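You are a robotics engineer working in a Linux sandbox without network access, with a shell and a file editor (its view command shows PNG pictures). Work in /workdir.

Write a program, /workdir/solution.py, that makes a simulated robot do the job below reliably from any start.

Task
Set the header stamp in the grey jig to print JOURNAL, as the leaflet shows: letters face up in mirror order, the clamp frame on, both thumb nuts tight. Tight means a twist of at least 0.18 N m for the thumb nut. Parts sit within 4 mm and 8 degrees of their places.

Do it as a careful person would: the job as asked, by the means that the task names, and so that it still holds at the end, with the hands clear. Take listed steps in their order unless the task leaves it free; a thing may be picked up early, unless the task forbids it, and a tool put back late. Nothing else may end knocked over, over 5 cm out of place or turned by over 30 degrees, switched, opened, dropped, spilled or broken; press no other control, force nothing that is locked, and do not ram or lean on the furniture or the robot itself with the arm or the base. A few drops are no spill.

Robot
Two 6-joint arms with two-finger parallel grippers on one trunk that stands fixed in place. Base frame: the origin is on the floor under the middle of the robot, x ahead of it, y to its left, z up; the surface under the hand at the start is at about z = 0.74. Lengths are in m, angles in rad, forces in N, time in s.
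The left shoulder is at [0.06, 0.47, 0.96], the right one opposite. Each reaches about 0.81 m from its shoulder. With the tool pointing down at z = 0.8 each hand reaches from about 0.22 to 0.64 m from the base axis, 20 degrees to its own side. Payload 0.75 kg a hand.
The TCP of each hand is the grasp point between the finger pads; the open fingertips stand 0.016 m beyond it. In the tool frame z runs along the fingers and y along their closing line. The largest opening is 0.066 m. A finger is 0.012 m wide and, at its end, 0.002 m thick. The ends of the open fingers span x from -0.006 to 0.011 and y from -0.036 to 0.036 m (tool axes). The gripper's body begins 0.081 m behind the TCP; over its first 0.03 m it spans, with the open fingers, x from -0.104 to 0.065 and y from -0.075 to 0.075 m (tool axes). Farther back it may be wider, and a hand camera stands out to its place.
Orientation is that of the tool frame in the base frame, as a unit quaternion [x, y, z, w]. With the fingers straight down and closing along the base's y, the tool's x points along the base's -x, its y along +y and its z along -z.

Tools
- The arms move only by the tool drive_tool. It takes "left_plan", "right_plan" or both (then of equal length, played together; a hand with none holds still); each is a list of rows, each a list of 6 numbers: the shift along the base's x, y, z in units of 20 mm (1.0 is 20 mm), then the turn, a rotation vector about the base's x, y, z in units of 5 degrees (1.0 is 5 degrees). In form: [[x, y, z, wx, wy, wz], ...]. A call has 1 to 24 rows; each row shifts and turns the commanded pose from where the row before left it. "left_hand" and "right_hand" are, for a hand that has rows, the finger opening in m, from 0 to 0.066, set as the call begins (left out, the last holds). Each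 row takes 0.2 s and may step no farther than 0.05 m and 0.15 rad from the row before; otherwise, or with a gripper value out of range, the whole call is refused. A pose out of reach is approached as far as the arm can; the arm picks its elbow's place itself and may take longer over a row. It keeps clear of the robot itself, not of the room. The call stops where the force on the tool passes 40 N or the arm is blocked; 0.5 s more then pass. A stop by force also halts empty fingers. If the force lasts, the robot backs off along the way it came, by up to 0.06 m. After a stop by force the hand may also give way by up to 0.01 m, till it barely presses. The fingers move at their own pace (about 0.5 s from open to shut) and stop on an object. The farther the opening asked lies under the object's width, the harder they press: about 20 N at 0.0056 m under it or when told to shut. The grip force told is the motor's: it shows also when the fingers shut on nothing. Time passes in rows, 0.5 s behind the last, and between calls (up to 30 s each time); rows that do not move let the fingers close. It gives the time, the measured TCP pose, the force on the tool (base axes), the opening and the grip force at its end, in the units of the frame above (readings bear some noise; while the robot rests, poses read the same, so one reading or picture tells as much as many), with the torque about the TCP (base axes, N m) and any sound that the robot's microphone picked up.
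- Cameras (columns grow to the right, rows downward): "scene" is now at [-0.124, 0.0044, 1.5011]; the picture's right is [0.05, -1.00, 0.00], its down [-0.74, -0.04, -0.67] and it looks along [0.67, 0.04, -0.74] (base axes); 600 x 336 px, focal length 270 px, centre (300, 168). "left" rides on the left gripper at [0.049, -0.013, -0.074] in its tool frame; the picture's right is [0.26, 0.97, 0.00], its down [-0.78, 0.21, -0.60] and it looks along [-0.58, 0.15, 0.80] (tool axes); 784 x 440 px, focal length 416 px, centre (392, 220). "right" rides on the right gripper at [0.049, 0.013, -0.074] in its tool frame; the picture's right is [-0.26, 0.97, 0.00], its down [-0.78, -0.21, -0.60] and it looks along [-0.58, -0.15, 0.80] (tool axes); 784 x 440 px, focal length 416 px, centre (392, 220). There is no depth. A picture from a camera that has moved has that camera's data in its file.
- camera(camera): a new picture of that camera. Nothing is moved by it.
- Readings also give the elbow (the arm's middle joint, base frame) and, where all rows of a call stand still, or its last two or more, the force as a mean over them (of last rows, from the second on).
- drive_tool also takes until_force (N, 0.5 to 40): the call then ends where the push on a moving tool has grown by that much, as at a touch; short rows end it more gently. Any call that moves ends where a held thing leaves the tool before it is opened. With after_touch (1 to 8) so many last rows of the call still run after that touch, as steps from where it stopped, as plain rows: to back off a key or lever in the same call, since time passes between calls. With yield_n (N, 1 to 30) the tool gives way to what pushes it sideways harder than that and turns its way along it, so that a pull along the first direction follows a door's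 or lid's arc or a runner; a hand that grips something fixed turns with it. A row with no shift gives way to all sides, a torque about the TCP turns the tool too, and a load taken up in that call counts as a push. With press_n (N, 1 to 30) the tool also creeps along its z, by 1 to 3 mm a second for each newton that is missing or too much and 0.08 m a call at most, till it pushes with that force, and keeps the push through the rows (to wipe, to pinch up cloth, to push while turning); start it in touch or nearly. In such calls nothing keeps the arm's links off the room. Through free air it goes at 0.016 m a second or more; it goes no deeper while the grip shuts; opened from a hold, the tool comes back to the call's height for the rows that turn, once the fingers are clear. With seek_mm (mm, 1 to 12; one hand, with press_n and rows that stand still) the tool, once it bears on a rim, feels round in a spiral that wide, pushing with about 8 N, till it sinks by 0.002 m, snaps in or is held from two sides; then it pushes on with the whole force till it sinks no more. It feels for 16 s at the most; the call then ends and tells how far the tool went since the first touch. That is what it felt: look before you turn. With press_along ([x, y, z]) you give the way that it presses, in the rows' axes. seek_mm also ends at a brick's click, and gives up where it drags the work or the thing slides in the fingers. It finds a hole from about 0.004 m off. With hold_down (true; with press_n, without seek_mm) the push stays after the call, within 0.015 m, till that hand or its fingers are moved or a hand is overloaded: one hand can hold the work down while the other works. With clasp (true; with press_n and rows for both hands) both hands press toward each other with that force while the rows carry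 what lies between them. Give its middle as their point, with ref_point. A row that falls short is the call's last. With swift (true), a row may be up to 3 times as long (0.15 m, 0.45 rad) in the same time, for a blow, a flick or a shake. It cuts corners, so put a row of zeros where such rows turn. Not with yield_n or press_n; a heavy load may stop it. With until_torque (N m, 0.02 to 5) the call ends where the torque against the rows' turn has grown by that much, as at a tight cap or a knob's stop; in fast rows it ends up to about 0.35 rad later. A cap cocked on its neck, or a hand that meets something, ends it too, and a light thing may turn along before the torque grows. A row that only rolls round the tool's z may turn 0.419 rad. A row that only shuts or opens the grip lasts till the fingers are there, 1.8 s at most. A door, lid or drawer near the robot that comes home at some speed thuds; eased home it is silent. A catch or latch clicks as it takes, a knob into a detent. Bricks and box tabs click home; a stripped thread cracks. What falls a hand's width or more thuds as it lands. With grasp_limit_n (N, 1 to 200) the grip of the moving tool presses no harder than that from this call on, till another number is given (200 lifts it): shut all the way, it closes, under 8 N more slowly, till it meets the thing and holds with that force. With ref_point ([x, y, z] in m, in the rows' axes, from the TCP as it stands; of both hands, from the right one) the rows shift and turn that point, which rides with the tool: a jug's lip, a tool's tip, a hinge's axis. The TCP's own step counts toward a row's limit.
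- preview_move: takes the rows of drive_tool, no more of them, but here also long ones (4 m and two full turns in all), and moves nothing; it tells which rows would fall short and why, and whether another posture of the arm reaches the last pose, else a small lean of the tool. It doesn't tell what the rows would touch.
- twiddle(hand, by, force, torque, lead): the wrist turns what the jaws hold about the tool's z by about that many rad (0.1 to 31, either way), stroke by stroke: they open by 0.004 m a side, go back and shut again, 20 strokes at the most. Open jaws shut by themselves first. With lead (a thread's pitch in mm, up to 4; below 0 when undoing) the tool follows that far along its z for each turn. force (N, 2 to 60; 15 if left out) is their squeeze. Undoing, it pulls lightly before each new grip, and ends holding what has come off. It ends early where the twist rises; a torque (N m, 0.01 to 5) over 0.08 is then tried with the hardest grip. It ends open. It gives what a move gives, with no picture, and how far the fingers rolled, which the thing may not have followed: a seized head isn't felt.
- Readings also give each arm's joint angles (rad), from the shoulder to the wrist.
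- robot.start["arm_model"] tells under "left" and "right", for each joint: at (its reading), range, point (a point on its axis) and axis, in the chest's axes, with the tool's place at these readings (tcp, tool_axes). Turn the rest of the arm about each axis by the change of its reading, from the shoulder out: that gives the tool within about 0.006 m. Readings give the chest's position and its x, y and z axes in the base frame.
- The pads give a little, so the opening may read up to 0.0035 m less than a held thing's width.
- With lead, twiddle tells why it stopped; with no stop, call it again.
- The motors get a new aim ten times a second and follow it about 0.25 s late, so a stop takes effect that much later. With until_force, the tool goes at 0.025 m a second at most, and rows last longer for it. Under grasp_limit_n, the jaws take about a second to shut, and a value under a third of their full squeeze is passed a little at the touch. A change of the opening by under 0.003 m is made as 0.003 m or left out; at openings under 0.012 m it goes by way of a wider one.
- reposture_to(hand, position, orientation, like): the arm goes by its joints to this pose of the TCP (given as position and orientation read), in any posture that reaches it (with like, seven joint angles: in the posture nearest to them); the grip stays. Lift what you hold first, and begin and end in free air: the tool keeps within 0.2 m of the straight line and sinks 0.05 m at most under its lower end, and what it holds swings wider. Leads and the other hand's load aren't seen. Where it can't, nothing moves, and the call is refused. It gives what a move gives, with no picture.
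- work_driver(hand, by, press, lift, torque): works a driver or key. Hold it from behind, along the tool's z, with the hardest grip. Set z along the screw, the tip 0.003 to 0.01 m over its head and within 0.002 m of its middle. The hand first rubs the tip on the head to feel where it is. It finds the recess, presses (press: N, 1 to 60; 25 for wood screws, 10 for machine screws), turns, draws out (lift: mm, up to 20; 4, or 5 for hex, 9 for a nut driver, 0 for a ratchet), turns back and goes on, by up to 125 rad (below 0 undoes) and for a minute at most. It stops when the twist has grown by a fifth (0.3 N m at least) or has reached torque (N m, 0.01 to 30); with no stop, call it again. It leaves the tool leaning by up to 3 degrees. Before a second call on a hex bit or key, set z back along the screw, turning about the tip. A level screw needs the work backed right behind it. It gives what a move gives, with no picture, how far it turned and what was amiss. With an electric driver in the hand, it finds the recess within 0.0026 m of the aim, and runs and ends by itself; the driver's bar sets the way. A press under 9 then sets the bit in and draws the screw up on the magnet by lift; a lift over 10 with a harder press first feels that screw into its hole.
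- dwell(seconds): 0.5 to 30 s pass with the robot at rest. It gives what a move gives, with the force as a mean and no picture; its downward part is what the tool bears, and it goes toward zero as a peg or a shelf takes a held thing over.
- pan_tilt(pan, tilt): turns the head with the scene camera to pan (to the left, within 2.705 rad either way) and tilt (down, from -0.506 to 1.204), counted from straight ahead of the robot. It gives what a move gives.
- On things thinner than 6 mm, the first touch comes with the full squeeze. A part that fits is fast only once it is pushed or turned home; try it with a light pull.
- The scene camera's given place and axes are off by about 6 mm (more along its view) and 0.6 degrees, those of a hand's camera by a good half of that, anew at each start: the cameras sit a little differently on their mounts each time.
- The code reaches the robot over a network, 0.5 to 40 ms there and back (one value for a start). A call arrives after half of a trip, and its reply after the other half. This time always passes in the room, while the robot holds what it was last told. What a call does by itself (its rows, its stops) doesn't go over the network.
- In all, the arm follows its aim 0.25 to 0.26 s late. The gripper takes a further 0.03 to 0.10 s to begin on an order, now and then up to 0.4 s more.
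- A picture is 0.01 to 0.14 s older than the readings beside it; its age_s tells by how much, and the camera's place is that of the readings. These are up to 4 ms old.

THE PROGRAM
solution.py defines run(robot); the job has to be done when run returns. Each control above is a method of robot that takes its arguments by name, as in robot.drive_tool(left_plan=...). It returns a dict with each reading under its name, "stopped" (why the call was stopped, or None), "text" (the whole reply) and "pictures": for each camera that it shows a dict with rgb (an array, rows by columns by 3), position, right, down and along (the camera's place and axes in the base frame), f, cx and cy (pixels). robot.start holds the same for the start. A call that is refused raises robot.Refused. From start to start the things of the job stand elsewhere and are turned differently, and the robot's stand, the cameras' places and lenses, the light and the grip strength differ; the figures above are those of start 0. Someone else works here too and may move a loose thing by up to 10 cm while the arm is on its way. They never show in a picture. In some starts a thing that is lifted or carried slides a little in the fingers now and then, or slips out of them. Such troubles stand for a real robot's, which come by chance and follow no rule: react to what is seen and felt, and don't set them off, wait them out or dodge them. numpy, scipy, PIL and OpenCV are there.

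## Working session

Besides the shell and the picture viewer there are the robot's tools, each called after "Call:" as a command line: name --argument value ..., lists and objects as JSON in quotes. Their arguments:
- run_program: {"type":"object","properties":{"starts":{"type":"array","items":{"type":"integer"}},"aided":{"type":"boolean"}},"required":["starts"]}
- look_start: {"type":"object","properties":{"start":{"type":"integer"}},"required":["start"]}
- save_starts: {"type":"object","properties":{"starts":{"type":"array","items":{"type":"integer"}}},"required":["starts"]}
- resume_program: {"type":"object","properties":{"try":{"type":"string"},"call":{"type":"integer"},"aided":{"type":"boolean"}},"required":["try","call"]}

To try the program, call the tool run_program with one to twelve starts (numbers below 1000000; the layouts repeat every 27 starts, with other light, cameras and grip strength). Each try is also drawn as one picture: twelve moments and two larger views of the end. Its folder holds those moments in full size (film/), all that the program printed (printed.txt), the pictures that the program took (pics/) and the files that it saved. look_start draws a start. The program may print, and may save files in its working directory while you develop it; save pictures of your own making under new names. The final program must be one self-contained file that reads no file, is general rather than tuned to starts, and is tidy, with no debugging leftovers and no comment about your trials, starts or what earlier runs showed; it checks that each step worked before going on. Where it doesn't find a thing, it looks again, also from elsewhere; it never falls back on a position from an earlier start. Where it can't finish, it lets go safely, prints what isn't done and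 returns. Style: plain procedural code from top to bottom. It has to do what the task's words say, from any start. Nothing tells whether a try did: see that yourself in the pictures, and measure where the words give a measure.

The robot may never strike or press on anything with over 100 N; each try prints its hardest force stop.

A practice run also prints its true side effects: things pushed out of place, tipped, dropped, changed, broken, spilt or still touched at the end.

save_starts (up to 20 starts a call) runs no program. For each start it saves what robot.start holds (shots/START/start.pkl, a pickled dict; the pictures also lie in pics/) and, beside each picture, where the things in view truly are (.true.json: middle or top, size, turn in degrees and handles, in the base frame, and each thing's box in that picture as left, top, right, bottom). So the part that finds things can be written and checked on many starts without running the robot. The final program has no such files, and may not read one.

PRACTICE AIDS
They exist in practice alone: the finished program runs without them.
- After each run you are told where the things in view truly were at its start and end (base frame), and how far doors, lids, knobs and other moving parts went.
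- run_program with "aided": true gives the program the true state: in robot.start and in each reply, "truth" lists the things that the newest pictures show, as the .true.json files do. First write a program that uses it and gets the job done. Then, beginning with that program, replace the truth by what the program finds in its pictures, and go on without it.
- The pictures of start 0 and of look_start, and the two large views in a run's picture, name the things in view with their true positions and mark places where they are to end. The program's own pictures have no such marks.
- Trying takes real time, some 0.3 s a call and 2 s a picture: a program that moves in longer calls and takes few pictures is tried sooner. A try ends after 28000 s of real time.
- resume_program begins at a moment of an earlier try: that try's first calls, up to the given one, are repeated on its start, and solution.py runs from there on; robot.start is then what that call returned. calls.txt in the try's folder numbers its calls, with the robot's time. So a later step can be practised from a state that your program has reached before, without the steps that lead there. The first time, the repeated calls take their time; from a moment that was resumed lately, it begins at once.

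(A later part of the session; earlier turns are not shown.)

```bash
cd /workdir && cat src/d_arms.py src/e_plan.py
```

```text
# ---------------------------------------------------------------- moving the soft arms
# A joint rests behind its aim, by gravity and against the way it last turned. So every exact move ends alike,
# coming down from above, and what it misses by is taken off the next aim.

DOWN = turn(Y, 180)
SINKING = np.array([-0.004, -0.006, -0.003, 0, 0, 0])
RISING = np.array([0.006, -0.034, -0.014, 0, 0, 0])
HALTED = np.array([0, -0.018, -0.007, 0, 0, 0])
WIDE, CLEAR = 66.0, TABLE + 80
HAND_ENDS = np.array([[x, y, z] for x, half, z in ((-6, 35, 16), (6, 35, 16), (65, 30, -61), (65, 60, -81), (-104, 45, -81),
                                                   (-70, 75, -81), (40, 75, -81)) for y in (-half, half)], float)


def take_readings(world, reply):
    for arm in world.arms:
        turned = Rotation.from_quat(reply[arm.name + "_orientation"]).as_matrix()
        arm.q = joints(arm.shoulder, pose(1000 * np.array(reply[arm.name + "_position"]), turned))
        arm.gap = 1000 * reply[arm.name + "_finger_gap"]
        arm.twist = -turned[:, 2] @ reply[arm.name + "_wrist_torque"]


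def tool_of(arm):
    return true_tool(arm, arm.q)


def holding(arm):
    return arm.gap > arm.width - 6


def reset_aim(arm):
    arm.aim = forward(arm.shoulder, arm.q + HALTED)


def rows_for(step):
    return max(norm(step[:3]) / 49, norm(step[3:]) / 0.147)


def drive(world, arm, steps, gap=None, pace=1.0, **options):
    """Moves the arm's aim by these steps. False where the robot stopped the move."""
    rows, aim = [], arm.aim
    for step in steps:
        count = int(rows_for(step) / pace) + 1
        rows += [(np.r_[step[:3] / 20, np.degrees(step[3:]) / 5] / count).tolist()] * count
        aim = moved(aim, step)
    fingers = {} if gap is None else {arm.name + "_hand": min(gap, WIDE) / 1000}
    for first in range(0, len(rows), 24):
        reply = world.robot.drive_tool(**{arm.name + "_plan": rows[first:first + 24]}, **(fingers if first == 0 else {}), **options)
        take_readings(world, reply)
        if reply["stopped"]:
            reset_aim(arm)
            return False
    arm.aim = aim
    return True


def roll(world, arm, angle, **options):
    """Rolls the hand about the line of its fingers, in long rows where the robot takes them."""
    step = np.r_[0, 0, 0, angle * arm.aim[:3, 2]]
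    try:
        return drive(world, arm, [step], pace=2.8, **options)
    except world.robot.Refused:
        return drive(world, arm, [step], **options)


def follow(world, arm, path, gap=None):
    """Aims the arm at these joint angles in turn."""
    aims = [arm.aim] + [forward(arm.shoulder, q) for q in path]
    return drive(world, arm, [between(a, b) for a, b in zip(aims, aims[1:])], gap)


def set_fingers(world, arm, gap):
    drive(world, arm, [np.zeros(6)], gap)


def lowest(arm, tool):
    ends = HAND_ENDS if arm.load is None else np.vstack([HAND_ENDS, carry(arm.grip, arm.load.shape.points)])
    return carry(tool, ends)[:, 2].min()


def aloft(arm, tool):
    return moved(tool, max(0.0, CLEAR - lowest(arm, tool)) * Z)


def drawn_back(tool):
    """Where the hand may turn without coming near what stands at the back of the table."""
    return moved(tool, min(0.0, 570 - tool[0, 3]) * X)


def lift_path(arm, height):
    rises = [rise for rise in (2, 12, 32) if rise < height - 2] + [height]
    return [read_joints(arm, moved(tool_of(arm), rise * Z)) + RISING for rise in rises]


def last_stretch(arm, tool):
    """Aims that bring the tool down to a pose with shoulder and elbow both sinking, however far the arm is stretched."""
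    wrist = carry(tool, -HAND * Z)
    lifted = read_joints(arm, tool) - [0, 11 / norm(wrist - arm.shoulder), 0.01, 0, 0, 0]
    rise = carry(true_tool(arm, lifted), -HAND * Z) - wrist
    leads = ((1, RISING), (0.8, RISING * [1, 0.5, 1, 0, 0, 0]), (0.5, SINKING), (0.2, SINKING), (0, SINKING))
    return [read_joints(arm, moved(tool, share * rise)) + lead for share, lead in leads]


def learn_miss(arm, tool, gain):
    """Allows in further aims for what the hand has missed this pose by."""
    miss = between(forward(arm.shoulder, read_joints(arm, tool)), forward(arm.shoulder, arm.q))
    arm.aim = moved(arm.aim, gain * miss)


def travel(world, arm, tool, gap=None):
    """Goes up, over all that stands on the table, and from above to a true pose of the tool."""
    now, above = tool_of(arm), aloft(arm, moved(tool, 14 * Z))
    path = lift_path(arm, aloft(arm, now)[2, 3] - now[2, 3])
    if norm(between(now, tool)[3:]) > 0.3 or norm((tool - now)[:2, 3]) > 60:
        a, b = read_joints(arm, drawn_back(aloft(arm, now))), read_joints(arm, drawn_back(above))
        fine = [read_joints(arm, aloft(arm, drawn_back(true_tool(arm, q)))) + RISING for q in np.linspace(a, b, 150)]
        for q, onward in zip(fine, fine[1:]):
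            if rows_for(between(forward(arm.shoulder, path[-1]), forward(arm.shoulder, onward))) > 0.98:
                path.append(q)
    if above[2, 3] > tool[2, 3] + 16:
        path.append(read_joints(arm, above) + RISING)
    arrived = follow(world, arm, path + last_stretch(arm, tool), gap)
    if arrived:
        learn_miss(arm, tool, 0.9)
    return arrived


def park(world, arm):
    place = pose((300, 0.85 * arm.shoulder[1], 980), DOWN)
    if norm(between(tool_of(arm), place)[:3]) > 45:
        travel(world, arm, place)


def height_play(arm, tool):
    """How many times more than usual the hand's height scatters, where the arm is nearly stretched."""
    return float(np.clip(0.65 / (read_joints(arm, tool)[2] - BENT), 1, 2))


def line_up(world, arm, grip, goal, tolerance, length=0.0, gap=None):
    """Comes down, anew if need be, till the pose `grip` (in the tool's axes) meets its goal; length weighs the yaw."""
    tool, held_up = goal @ inv(grip), 0
    play = height_play(arm, tool)
    for attempt in range(6):
        rise = lift_path(arm, 2) if tool_of(arm)[2, 3] < tool[2, 3] + 8 else []
        if not follow(world, arm, rise + last_stretch(arm, tool), gap if attempt == 0 else None):
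            return False
        miss = between(goal, tool_of(arm) @ grip)
        held_up += miss[2] > 6 * play
        if held_up > 1:
            return False
        learn_miss(arm, tool, 0.85 if norm(miss[:3]) > 5 * play else 0.6)
        if norm(miss[:2]) + length * abs(miss[5]) < tolerance * (1 + 0.15 * attempt) and abs(miss[2]) < 2.5 * play:
            return True
    return False


def sink(world, arm, grip, goal):
    """Goes on down to the goal. Gives the height over it at which the pose `grip` stays."""
    now = tool_of(arm) @ grip
    count = int(max(0.0, now[2, 3] - goal[2, 3]) / 4.5) + 1
    heights = np.linspace(now[2, 3] - goal[2, 3], 0, count + 1)[1:]
    follow(world, arm, [read_joints(arm, moved(goal, height * Z) @ inv(grip)) + SINKING for height in heights])
    return (tool_of(arm) @ grip)[2, 3] - goal[2, 3]


def swing(world, arm, tool, shifts):
    """Swings the fingers round a pose by the wrist alone, which sticks far less than the arm."""
    wrist, aims = carry(tool, -HAND * Z), []
    for x, y, yaw in shifts:
        R = Rotation.from_rotvec(np.cross(tool[:3, 2], (x, y, 0)) / HAND + np.radians(yaw) * tool[:3, 2]).as_matrix() @ tool[:3, :3]
        aims.append(read_joints(arm, pose(wrist + HAND * R[:, 2], R)) + SINKING)
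    follow(world, arm, aims)


def work_down(world, arm, goal, enough):
    """Sinks the held part, wiggling it where it is held up, till it is within `enough` of the goal's height."""
    for reach in (0, 2, 3.5):
        if reach:
            turns = np.linspace(0, 4 * np.pi, 15)
            circles = np.c_[reach * np.cos(turns), reach * np.sin(turns), 0.35 * reach * np.sin(1.5 * turns)]
            swing(world, arm, moved(goal, -reach * Z) @ inv(arm.grip), [*circles, np.zeros(3)])
        else:
            sink(world, arm, arm.grip, goal)
        if not holding(arm):
            break
        if (tool_of(arm) @ arm.grip)[2, 3] - goal[2, 3] < enough:
            return True
    return False


# ---------------------------------------------------------------- choosing grips

CORNER, CELLS, COARSE = np.array([150.0, -640.0]), (700, 1280), 4
LIMITS = np.array([[-2.6, -1.2, BENT + 0.26, -2.9, 0.25, -2.95], [2.6, 1.205, 2.6, 2.9, 2.12, 2.95]])
EASE = np.array([0.3, 0.08, 0.5, 0.3, 0.3, 0.4])
OPENING, PAD, DETOUR = 15.0, 11.0, 7.0


def finger_points(rises):
    """Points round a finger, and for each how much of the spare opening it takes."""
    rows = [(x, y, 16 - d, spare) for d in rises for x in (-6 - 0.2 * d, 0, 6 + 0.33 * d)
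            for y, spare in ((-1, 0), (0, 0.5), (0, 1), (2 + 0.31 * d, 1))]
    return np.array(rows, float)


TIPS, KNUCKLES = finger_points((0, 4, 8, 12, 16, 22)), finger_points((34, 48, 62, 76))
PALM = np.array([[x, y, -81] for x in np.linspace(-104, 65, 11) for y in np.linspace(-75, 75, 9)
                 if abs(y) < 76 + min(0, x + 70, 40 - x) * 0.8] + [[65, y, -61] for y in (-30, -10, 10, 30)], float)


def grip_at(point, closing, tilt, roll=0):
    """The tool's pose with its pads on a point: closing line turned from y, rolled off the level, tool tilted about it."""
    R = turn(Z, closing) @ turn(X, roll) @ turn(Y, tilt) @ DOWN
    return pose(np.array(point, float) - PAD * R[:, 2], R)


def over_tips(tilt):
    return 5 * np.cos(np.radians(tilt)) + 6 * abs(np.sin(np.radians(tilt)))


def new_part(name, shape, grips, symmetry, fuss):
    """grips: (tool pose, width held, effort); fuss: the lean of the tool, in degrees, that begins to matter at the stamp."""
    tools, widths, efforts = map(np.array, zip(*grips))
    turns = np.array([pose(R=turn(Z, 360 * k / symmetry)) for k in range(symmetry)])
    return Bag(name=name, shape=shape, tools=tools, widths=widths, efforts=efforts, turns=turns, fuss=fuss,
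               pose=None, last=None, goal=None, done=False, fallen=False, unread=False)


def new_parts():
    parts, tilts = {}, range(-180, 180, 5)
    for letter in WORD:
        grips = [(grip_at((0, y, 25), closing, tilt), 20, (y / 4) ** 2)
                 for closing in (-90, 90) for tilt in range(-115, 116, 5) for y in (-7, -4, -2, 0, 1, 2, 3, 4, 5, 7)]
        grips += [(grip_at((x, 0, z), closing, tilt), WIDTH[letter], 2 + (x / 5) ** 2)
                  for closing in (0, 180) for tilt in tilts for x in (-5, 0, 5) for z in (12, 24)]
        parts[letter] = new_part(letter, LETTERS[letter], grips, 1, 16)
    grips = [(grip_at((0, y, 1.5 + over_tips(tilt)), 90, tilt), 40, (y / 18) ** 2)
             for tilt in range(-42, 43, 3) for y in range(-80, 81, 10)]
    grips += [(grip_at((np.sign(tilt), side * 81.9, 1.5 + over_tips(tilt)), 0, tilt), 48.2, 4) for tilt in range(-36, 37, 3) for side in SIDES]
    parts["frame"] = new_part("frame", FRAME, grips, 2, 20)
    grips = [(grip_at((0, 0, 3.2 + over_tips(tilt)), 0, tilt), NUT_WIDTH, 0) for tilt in [*range(-52, 53, 2), -1, 1]]
    grips += [(grip_at((0, 0, 8.5 if tilt < 125 else 11.5 - over_tips(180 - tilt)), 0, side * tilt), NUT_WIDTH, 0)
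              for tilt in range(56, 181, 2) for side in SIDES]
    for name in ("first nut", "second nut"):
        parts[name] = new_part(name, NUT, grips, 36, 16)
    return parts


def cells(points):
    return np.clip((points[..., :2] - CORNER).astype(int), 0, np.array(CELLS) - 1)


def standing(world, but=None):
    """The shapes and poses of all that is known to stand on the table."""
    return [(STAMP, world.stamp.pose)] + [(p.shape, p.pose) for p in world.parts.values() if p.pose is not None and p is not but]


def height_maps(world, part):
    """Heights over the table of all but one part, grown sideways by 1, 4, 7 and 16 mm."""
    covered = cv2.resize((~world.bare).astype(np.uint8), CELLS[::-1], interpolation=cv2.INTER_NEAREST)
    heights = (11.0 * covered - 7 * cv2.erode(covered, np.ones((29, 29), np.uint8))).astype(np.float32)
    for shape, T in standing(world, part) + world.rests:
        for low, high, radius, _ in shape.solids:
            outline = (low + high)[:2] / 2 + radius * ROUND if radius else [(x, y) for x in (low[0], high[0]) for y in (low[1], high[1])]
            corners = carry(T, [(*xy, z) for xy in outline for z in (low[2], high[2] + 2 * (shape is not NUT and bool(shape.prints)))])
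            inside = np.zeros(CELLS, np.uint8)
            cv2.fillConvexPoly(inside, cv2.convexHull(cells(corners)[:, ::-1].astype(np.int32)), 1)
            heights[inside > 0] = np.maximum(heights[inside > 0], corners[:, 2].max() - TABLE)
    back = max(world.stamp.pose[0, 3] + 200, 0 if part.pose is None else part.pose[0, 3] + 45)
    heights = np.maximum(heights, 4 * (CORNER[0] + np.arange(CELLS[0], dtype=np.float32)[:, None] - np.float32(back)))
    return [cv2.dilate(heights, cv2.getStructuringElement(cv2.MORPH_ELLIPSE, (2 * r + 1,) * 2)) for r in (1, 4, 7, 16)]


def strain(arm, tools):
    """How near tool poses bring the arm to its limits; inf beyond them."""
    q = read_joints(arm, tools)
    room = np.minimum(q - LIMITS[0], LIMITS[1] - q)
    return np.where(room.min(-1) > 0, 3 * (np.maximum(0, 1 - room / EASE) ** 2).sum(-1), np.inf)


def clearance(heights, tools, points):
    placed = points @ tools[:, :3, :3].transpose(0, 2, 1) + tools[:, None, :3, 3]
    i = cells(placed)
    return (placed[..., 2] - TABLE - heights[i[..., 0], i[..., 1]]).min(1)


def both_fingers(points, widths):
    one = points[:, :3] + (widths[:, None] + OPENING * points[:, 3])[..., None] / 2 * Y
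    return np.concatenate([one, one * [1, -1, 1]], 1)


def slant(tools):
    return np.degrees(np.arccos(np.clip(-tools[..., 2, 2], -1, 1)))


def grip_costs(arm, part, place, tools, widths, maps):
    """For each symmetry of a part at a place and each grip: how awkward it is; inf where the hand can't be there."""
    tools = place @ part.turns[:, None] @ tools
    costs, ok = np.full(tools.shape[:2], np.inf), slant(tools) < 53
    costs[ok] = strain(arm, tools[ok]) + (slant(tools[ok]) / 28) ** 2
    ok = np.isfinite(costs)
    if ok.any():
        tools, widths = tools[ok], np.broadcast_to(widths, ok.shape)[ok]
        tips = both_fingers(TIPS, widths)
        body = np.concatenate([both_fingers(KNUCKLES, widths), np.broadcast_to(PALM, (len(tools), *PALM.shape))], 1)
        free = (clearance(maps[0], tools, tips) > 0.2) & (clearance(maps[2], tools, body) > 3)
        tight = 1.0 * (clearance(maps[1], tools, tips) < 0.2) + np.clip((16 - clearance(maps[3], tools, body)) / 6, 0, 3)
        costs[ok] += np.where(free, tight, np.inf)
    return costs


def free_spots(part, maps, yaws):
    """Poses on the bare table, with room all round, where a part can be put down to be taken anew."""
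    room = cv2.distanceTransform((maps[0] < 1).astype(np.uint8), cv2.DIST_L2, 5)
    x, y = np.meshgrid(np.arange(290.0, 470, 15), np.arange(-260.0, 261, 15))
    points, spots = np.c_[x.ravel(), y.ravel(), np.full(x.size, TABLE)], []
    axis = np.outer(np.linspace(-1, 1, 7), Y) * max(0, part.shape.points[:, 1].max() - 20)
    for yaw in yaws:
        i = cells(points[:, None] + axis @ turn(Z, yaw).T)
        least = room[i[..., 0], i[..., 1]].min(1)
        worth = np.where(least > 34, np.minimum(least, 65) - norm(points[:, :2] - [370, 0]) / 8, -np.inf)
        for _ in range(3):
            best = worth.argmax()
            if np.isfinite(worth[best]):
                spots.append(pose(points[best], turn(Z, yaw)))
            worth[norm(points - points[best]) < 70] = -np.inf
    return spots


def lying(part, spot, R):
    """The pose of a part that is turned by R and touches the table at a spot."""
    points = part.shape.points @ R.T
    return spot @ pose(-np.r_[(points.min(0) + points.max(0))[:2] / 2, points[:, 2].min()], R)


def stopovers(world, part, maps, endings):
    """Poses at which to let a part go on the table, each with the cost of going on from there.

    A fallen part may be let go a little aslant, to tip upright, or lying, to be turned further with the next grip."""
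    upright = [np.eye(3)] + [turn(axis, 13 * side) for axis in (X, Y) for side in SIDES if part.fallen]
    ways = [(upright, endings, 360 // len(part.turns))]
    if part.fallen:
        sides = [(X, 90), (X, 180)] if part.shape is NUT else [(X, 90), (X, -90), (Y, 100), (Y, -100), (X, 180)]
        for axis, angle in sides:
            quarters = round(abs(angle) / 90)
            left = slant(part.tools) - 90 * (quarters - 1)
            raising = np.where(left < 56, quarters * (DETOUR + 8) + (left / 28) ** 2 + part.efforts, np.inf)
            ways.append(([turn(axis, angle)], [raising, raising], 360 if abs(angle) < 180 else 360 // len(part.turns)))
    for turns, later, yaws in ways:
        for spot in free_spots(part, maps, range(0, yaws, 30)):
            onward = min((grip_costs(arm, part, lying(part, spot, turns[0]), part.tools[ok], part.widths[ok], maps) + costs[ok]).min(initial=np.inf)
                         for arm, costs in zip(world.arms, later) for ok in [np.isfinite(costs)])
            for R in turns if np.isfinite(onward) else ():
                yield lying(part, spot, R), onward + DETOUR


def cheapest_way(world, part, maps, tools, widths, beginnings, leeway, direct):
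    """The best of these grips and where to take the part with it: to its goal, or first to a free spot."""
    def at_goal(arm, tools, widths):
        return grip_costs(arm, part, part.goal @ pose(leeway), tools, widths, maps) + (slant(tools) / part.fuss) ** 2

    def consider(best, arm, place, costs, final):
        total = beginnings[arm.name].min(0) + costs.min(0)
        k = total.argmin()
        if total[k] >= best.cost:
            return best
        return Bag(cost=total[k], arm=arm, width=widths[k], final=final, place=place @ part.turns[costs[:, k].argmin()],
                   grip=inv(part.turns[beginnings[arm.name][:, k].argmin()] @ tools[k]))

    best, arms = Bag(cost=np.inf), [arm for arm in world.arms if np.isfinite(beginnings[arm.name]).any()]
    for arm in arms if direct and not part.fallen else ():
        best = consider(best, arm, part.goal, at_goal(arm, tools, widths), True)
    if best.cost > DETOUR and arms:
        endings = [np.minimum(at_goal(arm, part.tools, part.widths).min(0), np.where(slant(part.tools) < 30, 25, np.inf))
                   + part.efforts for arm in world.arms]
        for spot, onward in stopovers(world, part, maps, endings):
            for arm in arms if onward < best.cost else ():
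                best = consider(best, arm, spot, grip_costs(arm, part, moved(spot, leeway[2] * Z), tools, widths, maps) + onward, False)
    return best


def plan_pick(world, part):
    """Where no grip is quite free, the fingers may come to rest on what lies beside the part."""
    maps = height_maps(world, part)
    for give in (0, 4, 9):
        lower = [np.maximum(heights - give, 0) for heights in maps]
        picks = {arm.name: grip_costs(arm, part, part.pose, part.tools, part.widths, lower) + part.efforts for arm in world.arms}
        ok = np.isfinite(np.vstack(list(picks.values()))).any(0)
        plan = cheapest_way(world, part, maps, part.tools[ok], part.widths[ok], {name: c[:, ok] for name, c in picks.items()}, Z, True)
        if np.isfinite(plan.cost):
            break
    return plan


def plan_place(world, arm, direct):
    holds = {other.name: np.full((1, 1), 0 if other is arm else np.inf) for other in world.arms}
    leeway = (0, 2.5 * (arm.load.name in WORD), 3.5)
    return cheapest_way(world, arm.load, height_maps(world, arm.load), inv(arm.grip)[None], np.array([arm.width]), holds, leeway, direct)
```

```bash
cd /workdir && cat src/f_find.py
```

```text
# ---------------------------------------------------------------- looking and finding

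GROUND = np.stack(np.meshgrid(*[CORNER[k] + COARSE * (np.arange(CELLS[k] // COARSE) + 0.5) for k in (0, 1)], [TABLE],
                              indexing="ij"), -1)[:, :, 0]
REST = Bag(solids=[box(28, 125, (-14, -10), BEECH)] + [box(28, (s * 66, s * 78), (-10, 0), BEECH) for s in SIDES], prints=())


def camera_pose(picture):
    axes = np.array([picture["right"], picture["down"], picture["along"]], float).T
    return pose(1000 * np.array(picture["position"]), Rotation.from_matrix(axes).as_matrix())


def grid_poses(xs, ys, z, yaws):
    spots = np.array([(x, y, z) for x in xs for y in ys], float)
    poses = np.repeat([pose(R=turn(Z, yaw)) for yaw in yaws], len(spots), 0)
    poses[:, :3, 3] = np.tile(spots, (len(yaws), 1))
    return poses


def scan(view, shape, poses, count, away=()):
    """The few poses, well apart, at which a shape's colours match a distant view best."""
    middle = pose(poses[:, :3, 3].mean(0))
    points, colours = (a[:220] for a in painted(view, shape, middle, (), WOOD))
    worth = np.concatenate([likeness(view, view.colours[0], points, colours, poses[k:k + 2000]) for k in range(0, len(poses), 2000)])
    found = []
    for T in away:
        worth[(np.abs(carry(inv(T), poses[:, :3, 3])[:, :2]) < (48, 200)).all(1)] = -1
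    for _ in range(count):
        found.append(poses[worth.argmax()])
        worth[norm(poses[:, :3, 3] - found[-1][:3, 3]) < 45] = -1
    return found


def overview(world):
    for arm in world.arms:
        park(world, arm)
    world.robot.pan_tilt(pan=0.0, tilt=0.9)
    picture = world.robot.camera(camera="scene")["pictures"]["scene"]
    return new_view(picture, camera_pose(picture))


def sight_stamp(world, arm, view):
    """Where the view shows enough of the stamp, learns from it where the arm truly stands."""
    others = standing(world)[1:] + ([] if arm.load is None else [(arm.load.shape, tool_of(arm) @ arm.grip)])
    if len(seen_edges(view, STAMP, world.stamp.pose, others)[0]) < 110:
        return False
    J = stamp_steps(world, arm, arm.q)
    doubt = J @ world.doubt @ J.T + spread(0.6, 0.25)
    fit = locate(view, STAMP, world.stamp.pose, doubt, others, search=np.trace(doubt[:3, :3]) > 6)
    fit = fit_edges(view, STAMP, fit.pose, fit.pose, doubt + spread(1, 0.5), others, (2, 1.5, 1.5))
    if fit.score < 0.55:
        return False
    known = np.linalg.inv(np.linalg.inv(2 * fit.known + 1e-4 * np.eye(6)) + spread(0.2, 0.08))
    world.sights.append(Bag(arm=arm, q=arm.q, pose=inv(view.cam) @ fit.pose, known=known, misfit=0))
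    calibrate(world)
    return True


def look(world, arm):
    view = new_view(world.robot.camera(camera=arm.name)["pictures"][arm.name], true_camera(arm, arm.q))
    view.free = finger_mask(view, tool_of(arm), arm.gap)
    view.sighted = sight_stamp(world, arm, view)
    view.cam = true_camera(arm, arm.q)
    view.free = finger_mask(view, tool_of(arm), arm.gap)
    return view


def make_way(world, arm):
    for other in world.arms:
        if other is not arm:
            park(world, other)


def look_at(world, arm, point, distance, yaw, lean=0):
    """Looks at a point between the open fingers, with the hand turned about as wished and within easy reach."""
    wish = turn(Z, -SHOULDER_SIDE[arm.name] * yaw) @ turn(Y, lean) @ DOWN
    steps = np.radians([(a, b, c) for a in range(-40, 41, 8) for b in range(-40, 41, 8) for c in range(-90, 91, 15)])
    tools = np.tile(np.eye(4), (len(steps), 1, 1))
    tools[:, :3, :3] = Rotation.from_rotvec(steps * [1, 1, 0]).as_matrix() @ Rotation.from_rotvec(steps * Z).as_matrix() @ wish
    eye = arm.mount[:3, 3]
    tools[:, :3, 3] = point - tools[:, :3, :3] @ (eye + distance * (12 * Z - eye) / norm(12 * Z - eye))
    low = (tools[:, 2, :3] @ HAND_ENDS.T).min(1) + tools[:, 2, 3]
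    tools[:, 2, 3] += np.maximum(0, CLEAR - low)
    costs = (strain(arm, tools) + (steps ** 2) @ [6, 6, 1.5] + np.maximum(0, CLEAR - low) / 15
             + np.maximum(0, np.abs(tools[:, 0, 3] - 420) - 160) / 5)
    if not np.isfinite(costs.min()):
        return None
    make_way(world, arm)
    travel(world, arm, tools[costs.argmin()], WIDE)
    return look(world, arm)


def nearer_arm(world, point):
    return min(world.arms, key=lambda arm: norm(point - arm.shoulder))


def find_stamp(world):
    """Finds the stamp in the head's view, and lets each hand learn its errors by looking at it from several sides."""
    scene = overview(world)
    for guess in scan(scene, STAMP, grid_poses(range(360, 620, 5), range(-280, 280, 7), TABLE, (-8, 0, 8)), 3):
        world.stamp, world.sights = Bag(first=guess, pose=guess), []
        for arm in world.arms:
            arm.errors = np.zeros(15)
        calibrate(world)
        if all(learn_arm(world, arm) for arm in world.arms):
            return True
    return False


def learn_arm(world, arm):
    side, seen = SHOULDER_SIDE[arm.name], 0
    for n, (y, distance, yaw, lean) in enumerate(((0, 310, 45, 0), (20, 280, 0, 0), (20, 220, 90, 0), (70, 170, -90, 20), (30, 170, 90, -10),
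                                                  (60, 180, 0, -10), (0, 250, 70, 10), (40, 220, -40, 10), (40, 200, 120, 0))):
        if seen >= 6 or n - seen > 3:
            break
        view = look_at(world, arm, carry(world.stamp.pose, (0, side * y, FLOOR)), distance, yaw, lean)
        seen += view is not None and view.sighted
    return seen >= 4


def evidence(fit):
    return (fit.score - 0.55) * fit.count


def refind(world, view, part, doubt, search=False):
    """Measures a part anew near its known pose. False where the view doesn't show it there."""
    guesses = [part.pose] + [part.pose @ pose(13 * Z, DOWN)] * (part.shape is NUT)
    for wide in ([True] if search else [False, True]):
        fit = max((locate(view, part.shape, T, doubt * (4 if wide and not search else 1), standing(world, part),
                          None if part.name in WORD else WOOD, wide) for T in guesses), key=evidence)
        if fit.count >= 30 and (fit.score > 0.62 if part.fallen else fit.score > 0.5 and fit.alike > 0.5):
            part.pose = fit.pose
            part.fallen = part.fallen or lean_of(fit.pose) > 60
            return True
    return False


def blobs(view, mask, z, areas):
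    """The middles, at height z, of the patches of a mask whose areas (mm²) lie within bounds."""
    count, _, stats, middles = cv2.connectedComponentsWithStats((mask & view.free).astype(np.uint8))
    places = on_level(view, middles[1:], z)
    depth = carry(inv(view.cam), places)[:, 2]
    area = stats[1:, cv2.CC_STAT_AREA] * (depth / view.f) ** 2
    return places[(area > areas[0]) & (area < areas[1]) & (depth < 480) & (places[:, 0] < 770) & (np.abs(places[:, 1]) < 560)]


def face_colours(letter):
    """Points on a letter's face and round it, with their colours."""
    points = np.array([(x, y, 33) for x in np.arange(-11, 11.1, 1.1) for y in np.arange(-11, 11.1, 1.1)])
    ink = cv2.blur(LETTERS[letter].prints[0][1].astype(np.float32), (5, 5))
    red = sample(ink, (points[:, None, :2] + 10) * INK)
    plate = (np.abs(points[:, :2]) < (9.75, WIDTH[letter] / 2 - 0.2)).all(1)[:, None]
    return points, np.where(plate, red * RED + (1 - red) * WHITE[0], (120, 125, 120))


def read_letter(view, place):
    """The likeliest letters, with their poses, for a red patch."""
    guesses, near = [], np.arange(-3, 3.1, 1.5)
    poses = grid_poses(place[0] + near, place[1] + near, place[2] - 33, range(-180, 180, 12))
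    for letter in WORD:
        worth = likeness(view, view.colours[0], *face_colours(letter), poses) + 0.02 * poses[:, 0, 0]
        for _ in range(2 if letter == "O" else 1):
            best = worth.argmax()
            guesses.append((worth[best], letter, poses[best]))
            worth[np.abs(poses[:, :2, 0] @ poses[best, :2, 0]) > 0.6] = -1
    return sorted(guesses, key=lambda guess: -guess[0])[:2]


def explained(view, place, parts, z):
    """Whether the patch at a place belongs to one of these parts, whose middles lie z over their undersides."""
    return any(norm(on_level(view, project(view, carry(p.pose, z * Z)), place[2]) - place) < 9 for p in parts if p.pose is not None)


def notice_letters(world, view, red):
    loose = np.diag(np.r_[2.5, 2.5, 2.5, 0.01, 0.01, 0.1] ** 2)
    for place in blobs(view, red, TABLE + 35, (30, 240)):
        if explained(view, place, [world.parts[letter] for letter in WORD if not world.parts[letter].fallen], 33):
            continue
        fits = [(locate(view, LETTERS[letter], T, loose, standing(world, world.parts[letter]), None, False), letter)
                for worth, letter, T in read_letter(view, place) if worth > 0.5]
        fits = [(fit, letter) for fit, letter in fits if fit.count >= 50 and fit.alike > 0.6 and fit.score + fit.alike > 1.36]
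        if fits:
            fit, letter = max(fits, key=lambda entry: entry[0].score + 2 * entry[0].alike)
            part = world.parts[letter]
            if not part.done:
                before = part.pose if part.pose is not None else part.last
                backwards = letter in "NO" and before is not None and fit.pose[:2, 0] @ before[:2, 0] < 0
                part.pose, part.shape, part.fallen = fit.pose @ pose(R=turn(Z, 180 * backwards)), LETTERS[letter], False


def notice_nuts(world, view, yellow):
    nuts, loose = [part for part in world.parts.values() if part.shape is NUT], np.diag(np.r_[3, 3, 1, 0.01, 0.01, 0.01] ** 2)
    for place in blobs(view, yellow, TABLE + 10, (200, 900)):
        missing = [nut for nut in nuts if nut.pose is None]
        if not missing or explained(view, place, nuts, 10) or (np.abs(carry(inv(world.stamp.pose), place)[:2]) < (40, 125)).all():
            continue
        fits = [locate(view, NUT, T, loose, standing(world)) for T in (pose(place - 10 * Z), pose(place + 3 * Z, DOWN))]
        fit = max(fits, key=evidence)
        if fit.count >= 70 and fit.score > (0.5 if missing[0].last is None else 0.6) and fit.alike > 0.6:
            missing[0].pose, missing[0].fallen = fit.pose, lean_of(fit.pose) > 10


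def edge_maps(view):
    """For eight directions, how clearly the picture shows an edge across that direction near each pixel."""
    gx, gy = (cv2.Sobel(view.tone, -1, *order, scale=0.125) for order in ((1, 0), (0, 1)))
    slopes = [norm(gx * np.cos(a) + gy * np.sin(a)) for a in np.arange(8) * np.pi / 8]
    clear = [np.maximum(0, slopes[k] - 2 * slopes[k - 4]) * view.free for k in range(8)]
    return np.array([cv2.dilate((c / (c + 1.5 * view.grain)).astype(np.float32), np.ones((5, 5), np.uint8)) for c in clear])


def slid_onto_edges(view, edges, shape, T, stride):
    """A pose slid across the picture to where the shape's edges are met best, and how well they are met."""
    whole = Bag(**{**vars(view), "free": np.ones_like(view.free)})
    pixels, normals, _ = edge_steps(view, T, *(a[::2] for a in seen_edges(whole, shape, T)))
    if len(pixels) < 20:
        return 0.0, T
    shifts = np.round(np.mgrid[-0.5:0.5:17j, -0.5:0.5:17j].reshape(2, -1).T * stride)
    u, v = np.clip(np.round(pixels + shifts[:, None]).astype(int), 0, np.array(view.free.shape[::-1]) - 1).T
    worth = edges[np.round(np.arctan2(normals[:, 1], normals[:, 0]) * 8 / np.pi).astype(int)[:, None] % 8, v, u].mean(0)
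    return worth.max(), moved(T, view.cam[:3, :2] @ shifts[worth.argmax()] * carry(inv(view.cam), T[:3, 3])[2] / view.f)


def fallen_guesses(world, view, shape, mark, ways, colour, heights):
    """Poses, best first, that put a shape's marked point near an unexplained patch of its colour and its edges on edges."""
    turns = [turn(Z, yaw) @ turn(axis, angle) for axis, angle, step in ways for yaw in range(0, 360 if angle % 180 else 180, step)]
    eye, edges, pixels = view.cam[:3, 3], edge_maps(view), np.argwhere(colour & view.free)[:, ::-1]
    for other, T in standing(world)[1:]:
        pixels = pixels[~np.isfinite(cast(grown(other), T, eye, rays(view, pixels))[0])]
    stride, patches = 18 * view.f / (eye[2] - TABLE), []
    while len(pixels) >= 10:
        near = norm(pixels - pixels[norm(pixels - view.centre).argmin()]) < 1.2 * stride
        pixel, pixels, guesses = pixels[near].mean(0), pixels[~near], []
        for level in (2, 18, 34, 48) if near.sum() >= 10 else ():
            below = on_level(view, pixel, TABLE + level + 12)
            if norm(below - eye) < 370 and below[0] < 670 and level < heights[tuple(cells(below))] + 6:
                for R in turns:
                    place = on_level(view, pixel, TABLE + level + ((mark - shape.points) @ R[2]).max())
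                    guesses.append(slid_onto_edges(view, edges, shape, pose(place - R @ mark, R), stride))
        patches += sorted(guesses, key=lambda guess: -guess[0])[:10]
    return [T for _, T in sorted(patches, key=lambda guess: -guess[0])[:60]]


def share_in_colour(view, shape, T, others):
    """How much of a shape's picture has about the hue that it should have."""
    points, colours = painted(view, shape, T, others, None)
    if len(points) < 40:
        return 0.0
    miss = sample(view.colours[0], project(view, carry(T, points))) - view.wood - channels(colours) + channels(WOOD)
    return float(np.mean(norm(miss[:, 1:]) < 0.3))


def notice_fallen(world, view, part, colour):
    """Looks for a part that may lie in any way and on anything."""
    if part.shape is NUT:
        shape, mark, ways = NUT, 7 * Z, [(X, 0, 360), (X, 180, 360), (X, 90, 20), (X, 28, 60), (X, 152, 60)]
    else:
        shape, mark, ways = BLANKS[part.name], 32 * Z, [(X, 0, 15), (X, 70, 15), (X, 90, 15), (X, 110, 15), (Y, 75, 15), (Y, 100, 15), (X, 180, 15)]
    others, heights, fits = standing(world), height_maps(world, part)[3], []
    for T in fallen_guesses(world, view, shape, mark, ways, colour, heights):
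        along = np.r_[T[:3, 3] - view.cam[:3, 3], 0, 0, 0]
        doubt = spread(3, 9) + 36 * np.outer(along, along) / (along @ along)
        fit = fit_edges(view, shape, T, T, doubt, others, (5, 5, 4, 3, 3, 2.5, 2, 1.5, 1.5))
        points = carry(fit.pose, shape.points)
        middle, foot = points.mean(0), points[:, 2].min() - TABLE
        taken = any(norm(carry(place, other.points).mean(0) - middle) < 11 for other, place in others[1:] if other is not FRAME)
        if (fit.count >= 60 and fit.score > 0.68 + 0.05 * sum(norm(place - middle) < 20 for place in world.mirages) and not taken
                and -6 < foot < heights[tuple(cells(middle))] + 10
                and share_in_colour(view, shape, fit.pose, others) > (0.7 if shape is not NUT and lean_of(fit.pose) > 45 else 0.48)):
            fits.append(fit)
    if fits:
        part.pose, part.shape, part.unread = max(fits, key=evidence).pose, shape, part.name in ("N", "O")
        part.fallen = shape is not NUT or lean_of(part.pose) > 9
        if not part.fallen:
            part.pose = pose(part.pose[:3, 3])


def letter_signs(view, redder, yellower, thorough):
    """Red, or a thin white line with some red beside it, which is all that a lying letter may show of its face.

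    One that stands on its face shows only wooden corners."""
    white = cv2.morphologyEx(cv2.GaussianBlur(np.log(view.rgb[..., 2] + 14), (0, 0), 0.7), cv2.MORPH_TOPHAT, np.ones((7, 7), np.uint8))
    signs = (redder > 0.25) | (white > 0.14) & (cv2.dilate(redder, np.ones((11, 11), np.uint8)) > 0.08)
    if thorough:
        edges = edge_maps(view)
        signs |= (np.minimum(edges[:4], edges[4:]).max(0) > 0.25) & (np.abs(redder) < 0.2) & (np.abs(yellower) < 0.2)
    return signs


def notice(world, view, thorough=False):
    """Takes note of letters and nuts that the view shows at new places."""
    colours = view.colours[0]
    warm = view.free & (colours[..., 2] > 0.15)
    view.wood = np.median(colours[warm], 0) if warm.mean() > 0.1 else channels(WOOD)
    redder, yellower = colours[..., 1] - view.wood[1], colours[..., 2] - view.wood[2]
    notice_letters(world, view, redder > 0.38)
    notice_nuts(world, view, yellower > 0.28)
    for part in world.parts.values():
        if part.pose is None and part.last is not None and part.shape is not FRAME:
            notice_fallen(world, view, part, yellower > 0.28 if part.shape is NUT else letter_signs(view, redder, yellower, thorough))


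def chart(world, view, reach):
    """Marks the bare table that a view shows within reach of its camera. Gives where it shows the table at all."""
    pixels = project(view, GROUND)
    shown = in_view(view, pixels) & (norm(GROUND - view.cam[:3, 3]) < reach)
    rgb = sample(cv2.blur(view.rgb, (3, 3)), pixels)
    world.bare |= shown & (rgb[..., 0] > 1.22 * rgb[..., 2] + 4)
    return shown


def survey(world):
    """The head's view, set right by the stamp, and how much the table's places stand out in it."""
    scene = overview(world)
    fit = locate(scene, STAMP, world.stamp.pose, spread(8, 0.05), standing(world)[1:])
    scene.cam = moved(scene.cam, between(fit.pose, world.stamp.pose)[:3])
    chart(world, scene, 1200)
    plain = channels(cv2.medianBlur(scene.rgb.astype(np.uint8), 13))
    contrast = np.clip(norm(cv2.GaussianBlur(channels(scene.rgb) - plain, (0, 0), 0.8)) * 12 - 1, 0, 1)
    return scene, sample(cv2.dilate(contrast, np.ones((3, 3), np.uint8)), project(scene, GROUND + 10 * Z))


def search(world, parts, views, thorough=False):
    """Looks closely at what stands out on the table, first near where the parts last were, till they are found."""
    scene, weight = survey(world)
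    for shape, T in standing(world) + world.rests:
        weight[(np.abs(carry(inv(T), GROUND)[..., :2]) < np.abs(shape.solids[0][1][:2]).clip(15) + 15).all(-1)] *= 0.1
    weight = (weight + 0.01) * ((np.abs(GROUND[..., 0] - 470) < 240) & (np.abs(GROUND[..., 1] - world.stamp.pose[1, 3]) < 400))
    for part in parts:
        if part.pose is None and part.last is not None:
            weight *= 0.2 + np.exp(-(norm(GROUND - part.last[:3, 3]) / 120) ** 2)
    side = 0
    for n in range(views):
        if all(part.pose is not None for part in parts):
            break
        blurred = cv2.GaussianBlur(weight, (0, 0), 30 / COARSE) * np.where(side * GROUND[..., 1] > 0, 4, 1)
        point = GROUND.reshape(-1, 3)[blurred.argmax()]
        arm = nearer_arm(world, point)
        view, side = look_at(world, arm, point, 260, next(world.yaws), 12), SHOULDER_SIDE[arm.name]
        weight[norm(GROUND - point) < 45] *= 0.4
        if view is not None:
            notice(world, view, thorough or n >= 8)
            weight[cv2.erode(chart(world, view, 400).astype(np.uint8), np.ones((11, 11), np.uint8)) > 0] *= 0.05
    return all(part.pose is not None for part in parts)


def find_frame(world):
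    """Finds the frame where the head's view suggests it; one that was lost may also lie askew on the stamp."""
    frame, flat = world.parts["frame"], np.diag(np.r_[12, 12, 7, 0.02, 0.02, 0.08] ** 2)
    poses = grid_poses(range(260, 700, 7), world.stamp.pose[1, 3] + np.arange(-260, 261, 10), TABLE + 8, range(-90, 90, 7))
    guesses = [(T, flat) for T in scan(survey(world)[0], FRAME, poses, 3, [world.stamp.pose])]
    if frame.last is not None:
        askew = np.diag(np.r_[14, 16, 10, 0.1, 0.25, 0.2] ** 2)
        guesses = guesses[:1] + [(T, askew) for T in [world.stamp.pose @ pose(54 * Z), moved(guesses[0][0], 12 * Z)]] + guesses[1:]
    for guess, doubt in guesses:
        for yaw in (20, 60):
            view = look_at(world, nearer_arm(world, guess[:3, 3]), guess[:3, 3], 270, yaw, 5)
            frame.pose = guess
            if view is not None and refind(world, view, frame, doubt, True):
                if not world.rests and frame.pose[2, 3] > TABLE + 8:
                    world.rests.append((REST, frame.pose))
                return True
            frame.pose = None
    return False


def read_label(world, part):
    """N and O look the same either way round. The label on the block's side tells which way they stand."""
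    arm, seen = nearer_arm(world, part.pose[:3, 3]), (yaw_of(part.pose) + 90) % 180 - 90
    view = look_at(world, arm, carry(part.pose, 20 * Z), 150, -SHOULDER_SIDE[arm.name] * seen, -12)
    if view is not None and refind(world, view, part, RESTING):
        side = np.sign(carry(inv(part.pose), view.cam[:3, 3])[0])
        points = [(10 * side, y, z) for y in np.arange(-4.5, 4.6, 0.5) for z in np.arange(13, 25, 0.5)]
        light = sample(view.rgb, project(view, carry(part.pose, points)))[:, 0]
        labelled = np.percentile(light, 8) < 0.55 * np.percentile(light, 80)
        part.pose, part.unread = part.pose @ pose(R=turn(Z, 180 * (labelled == (side > 0)))), False
```

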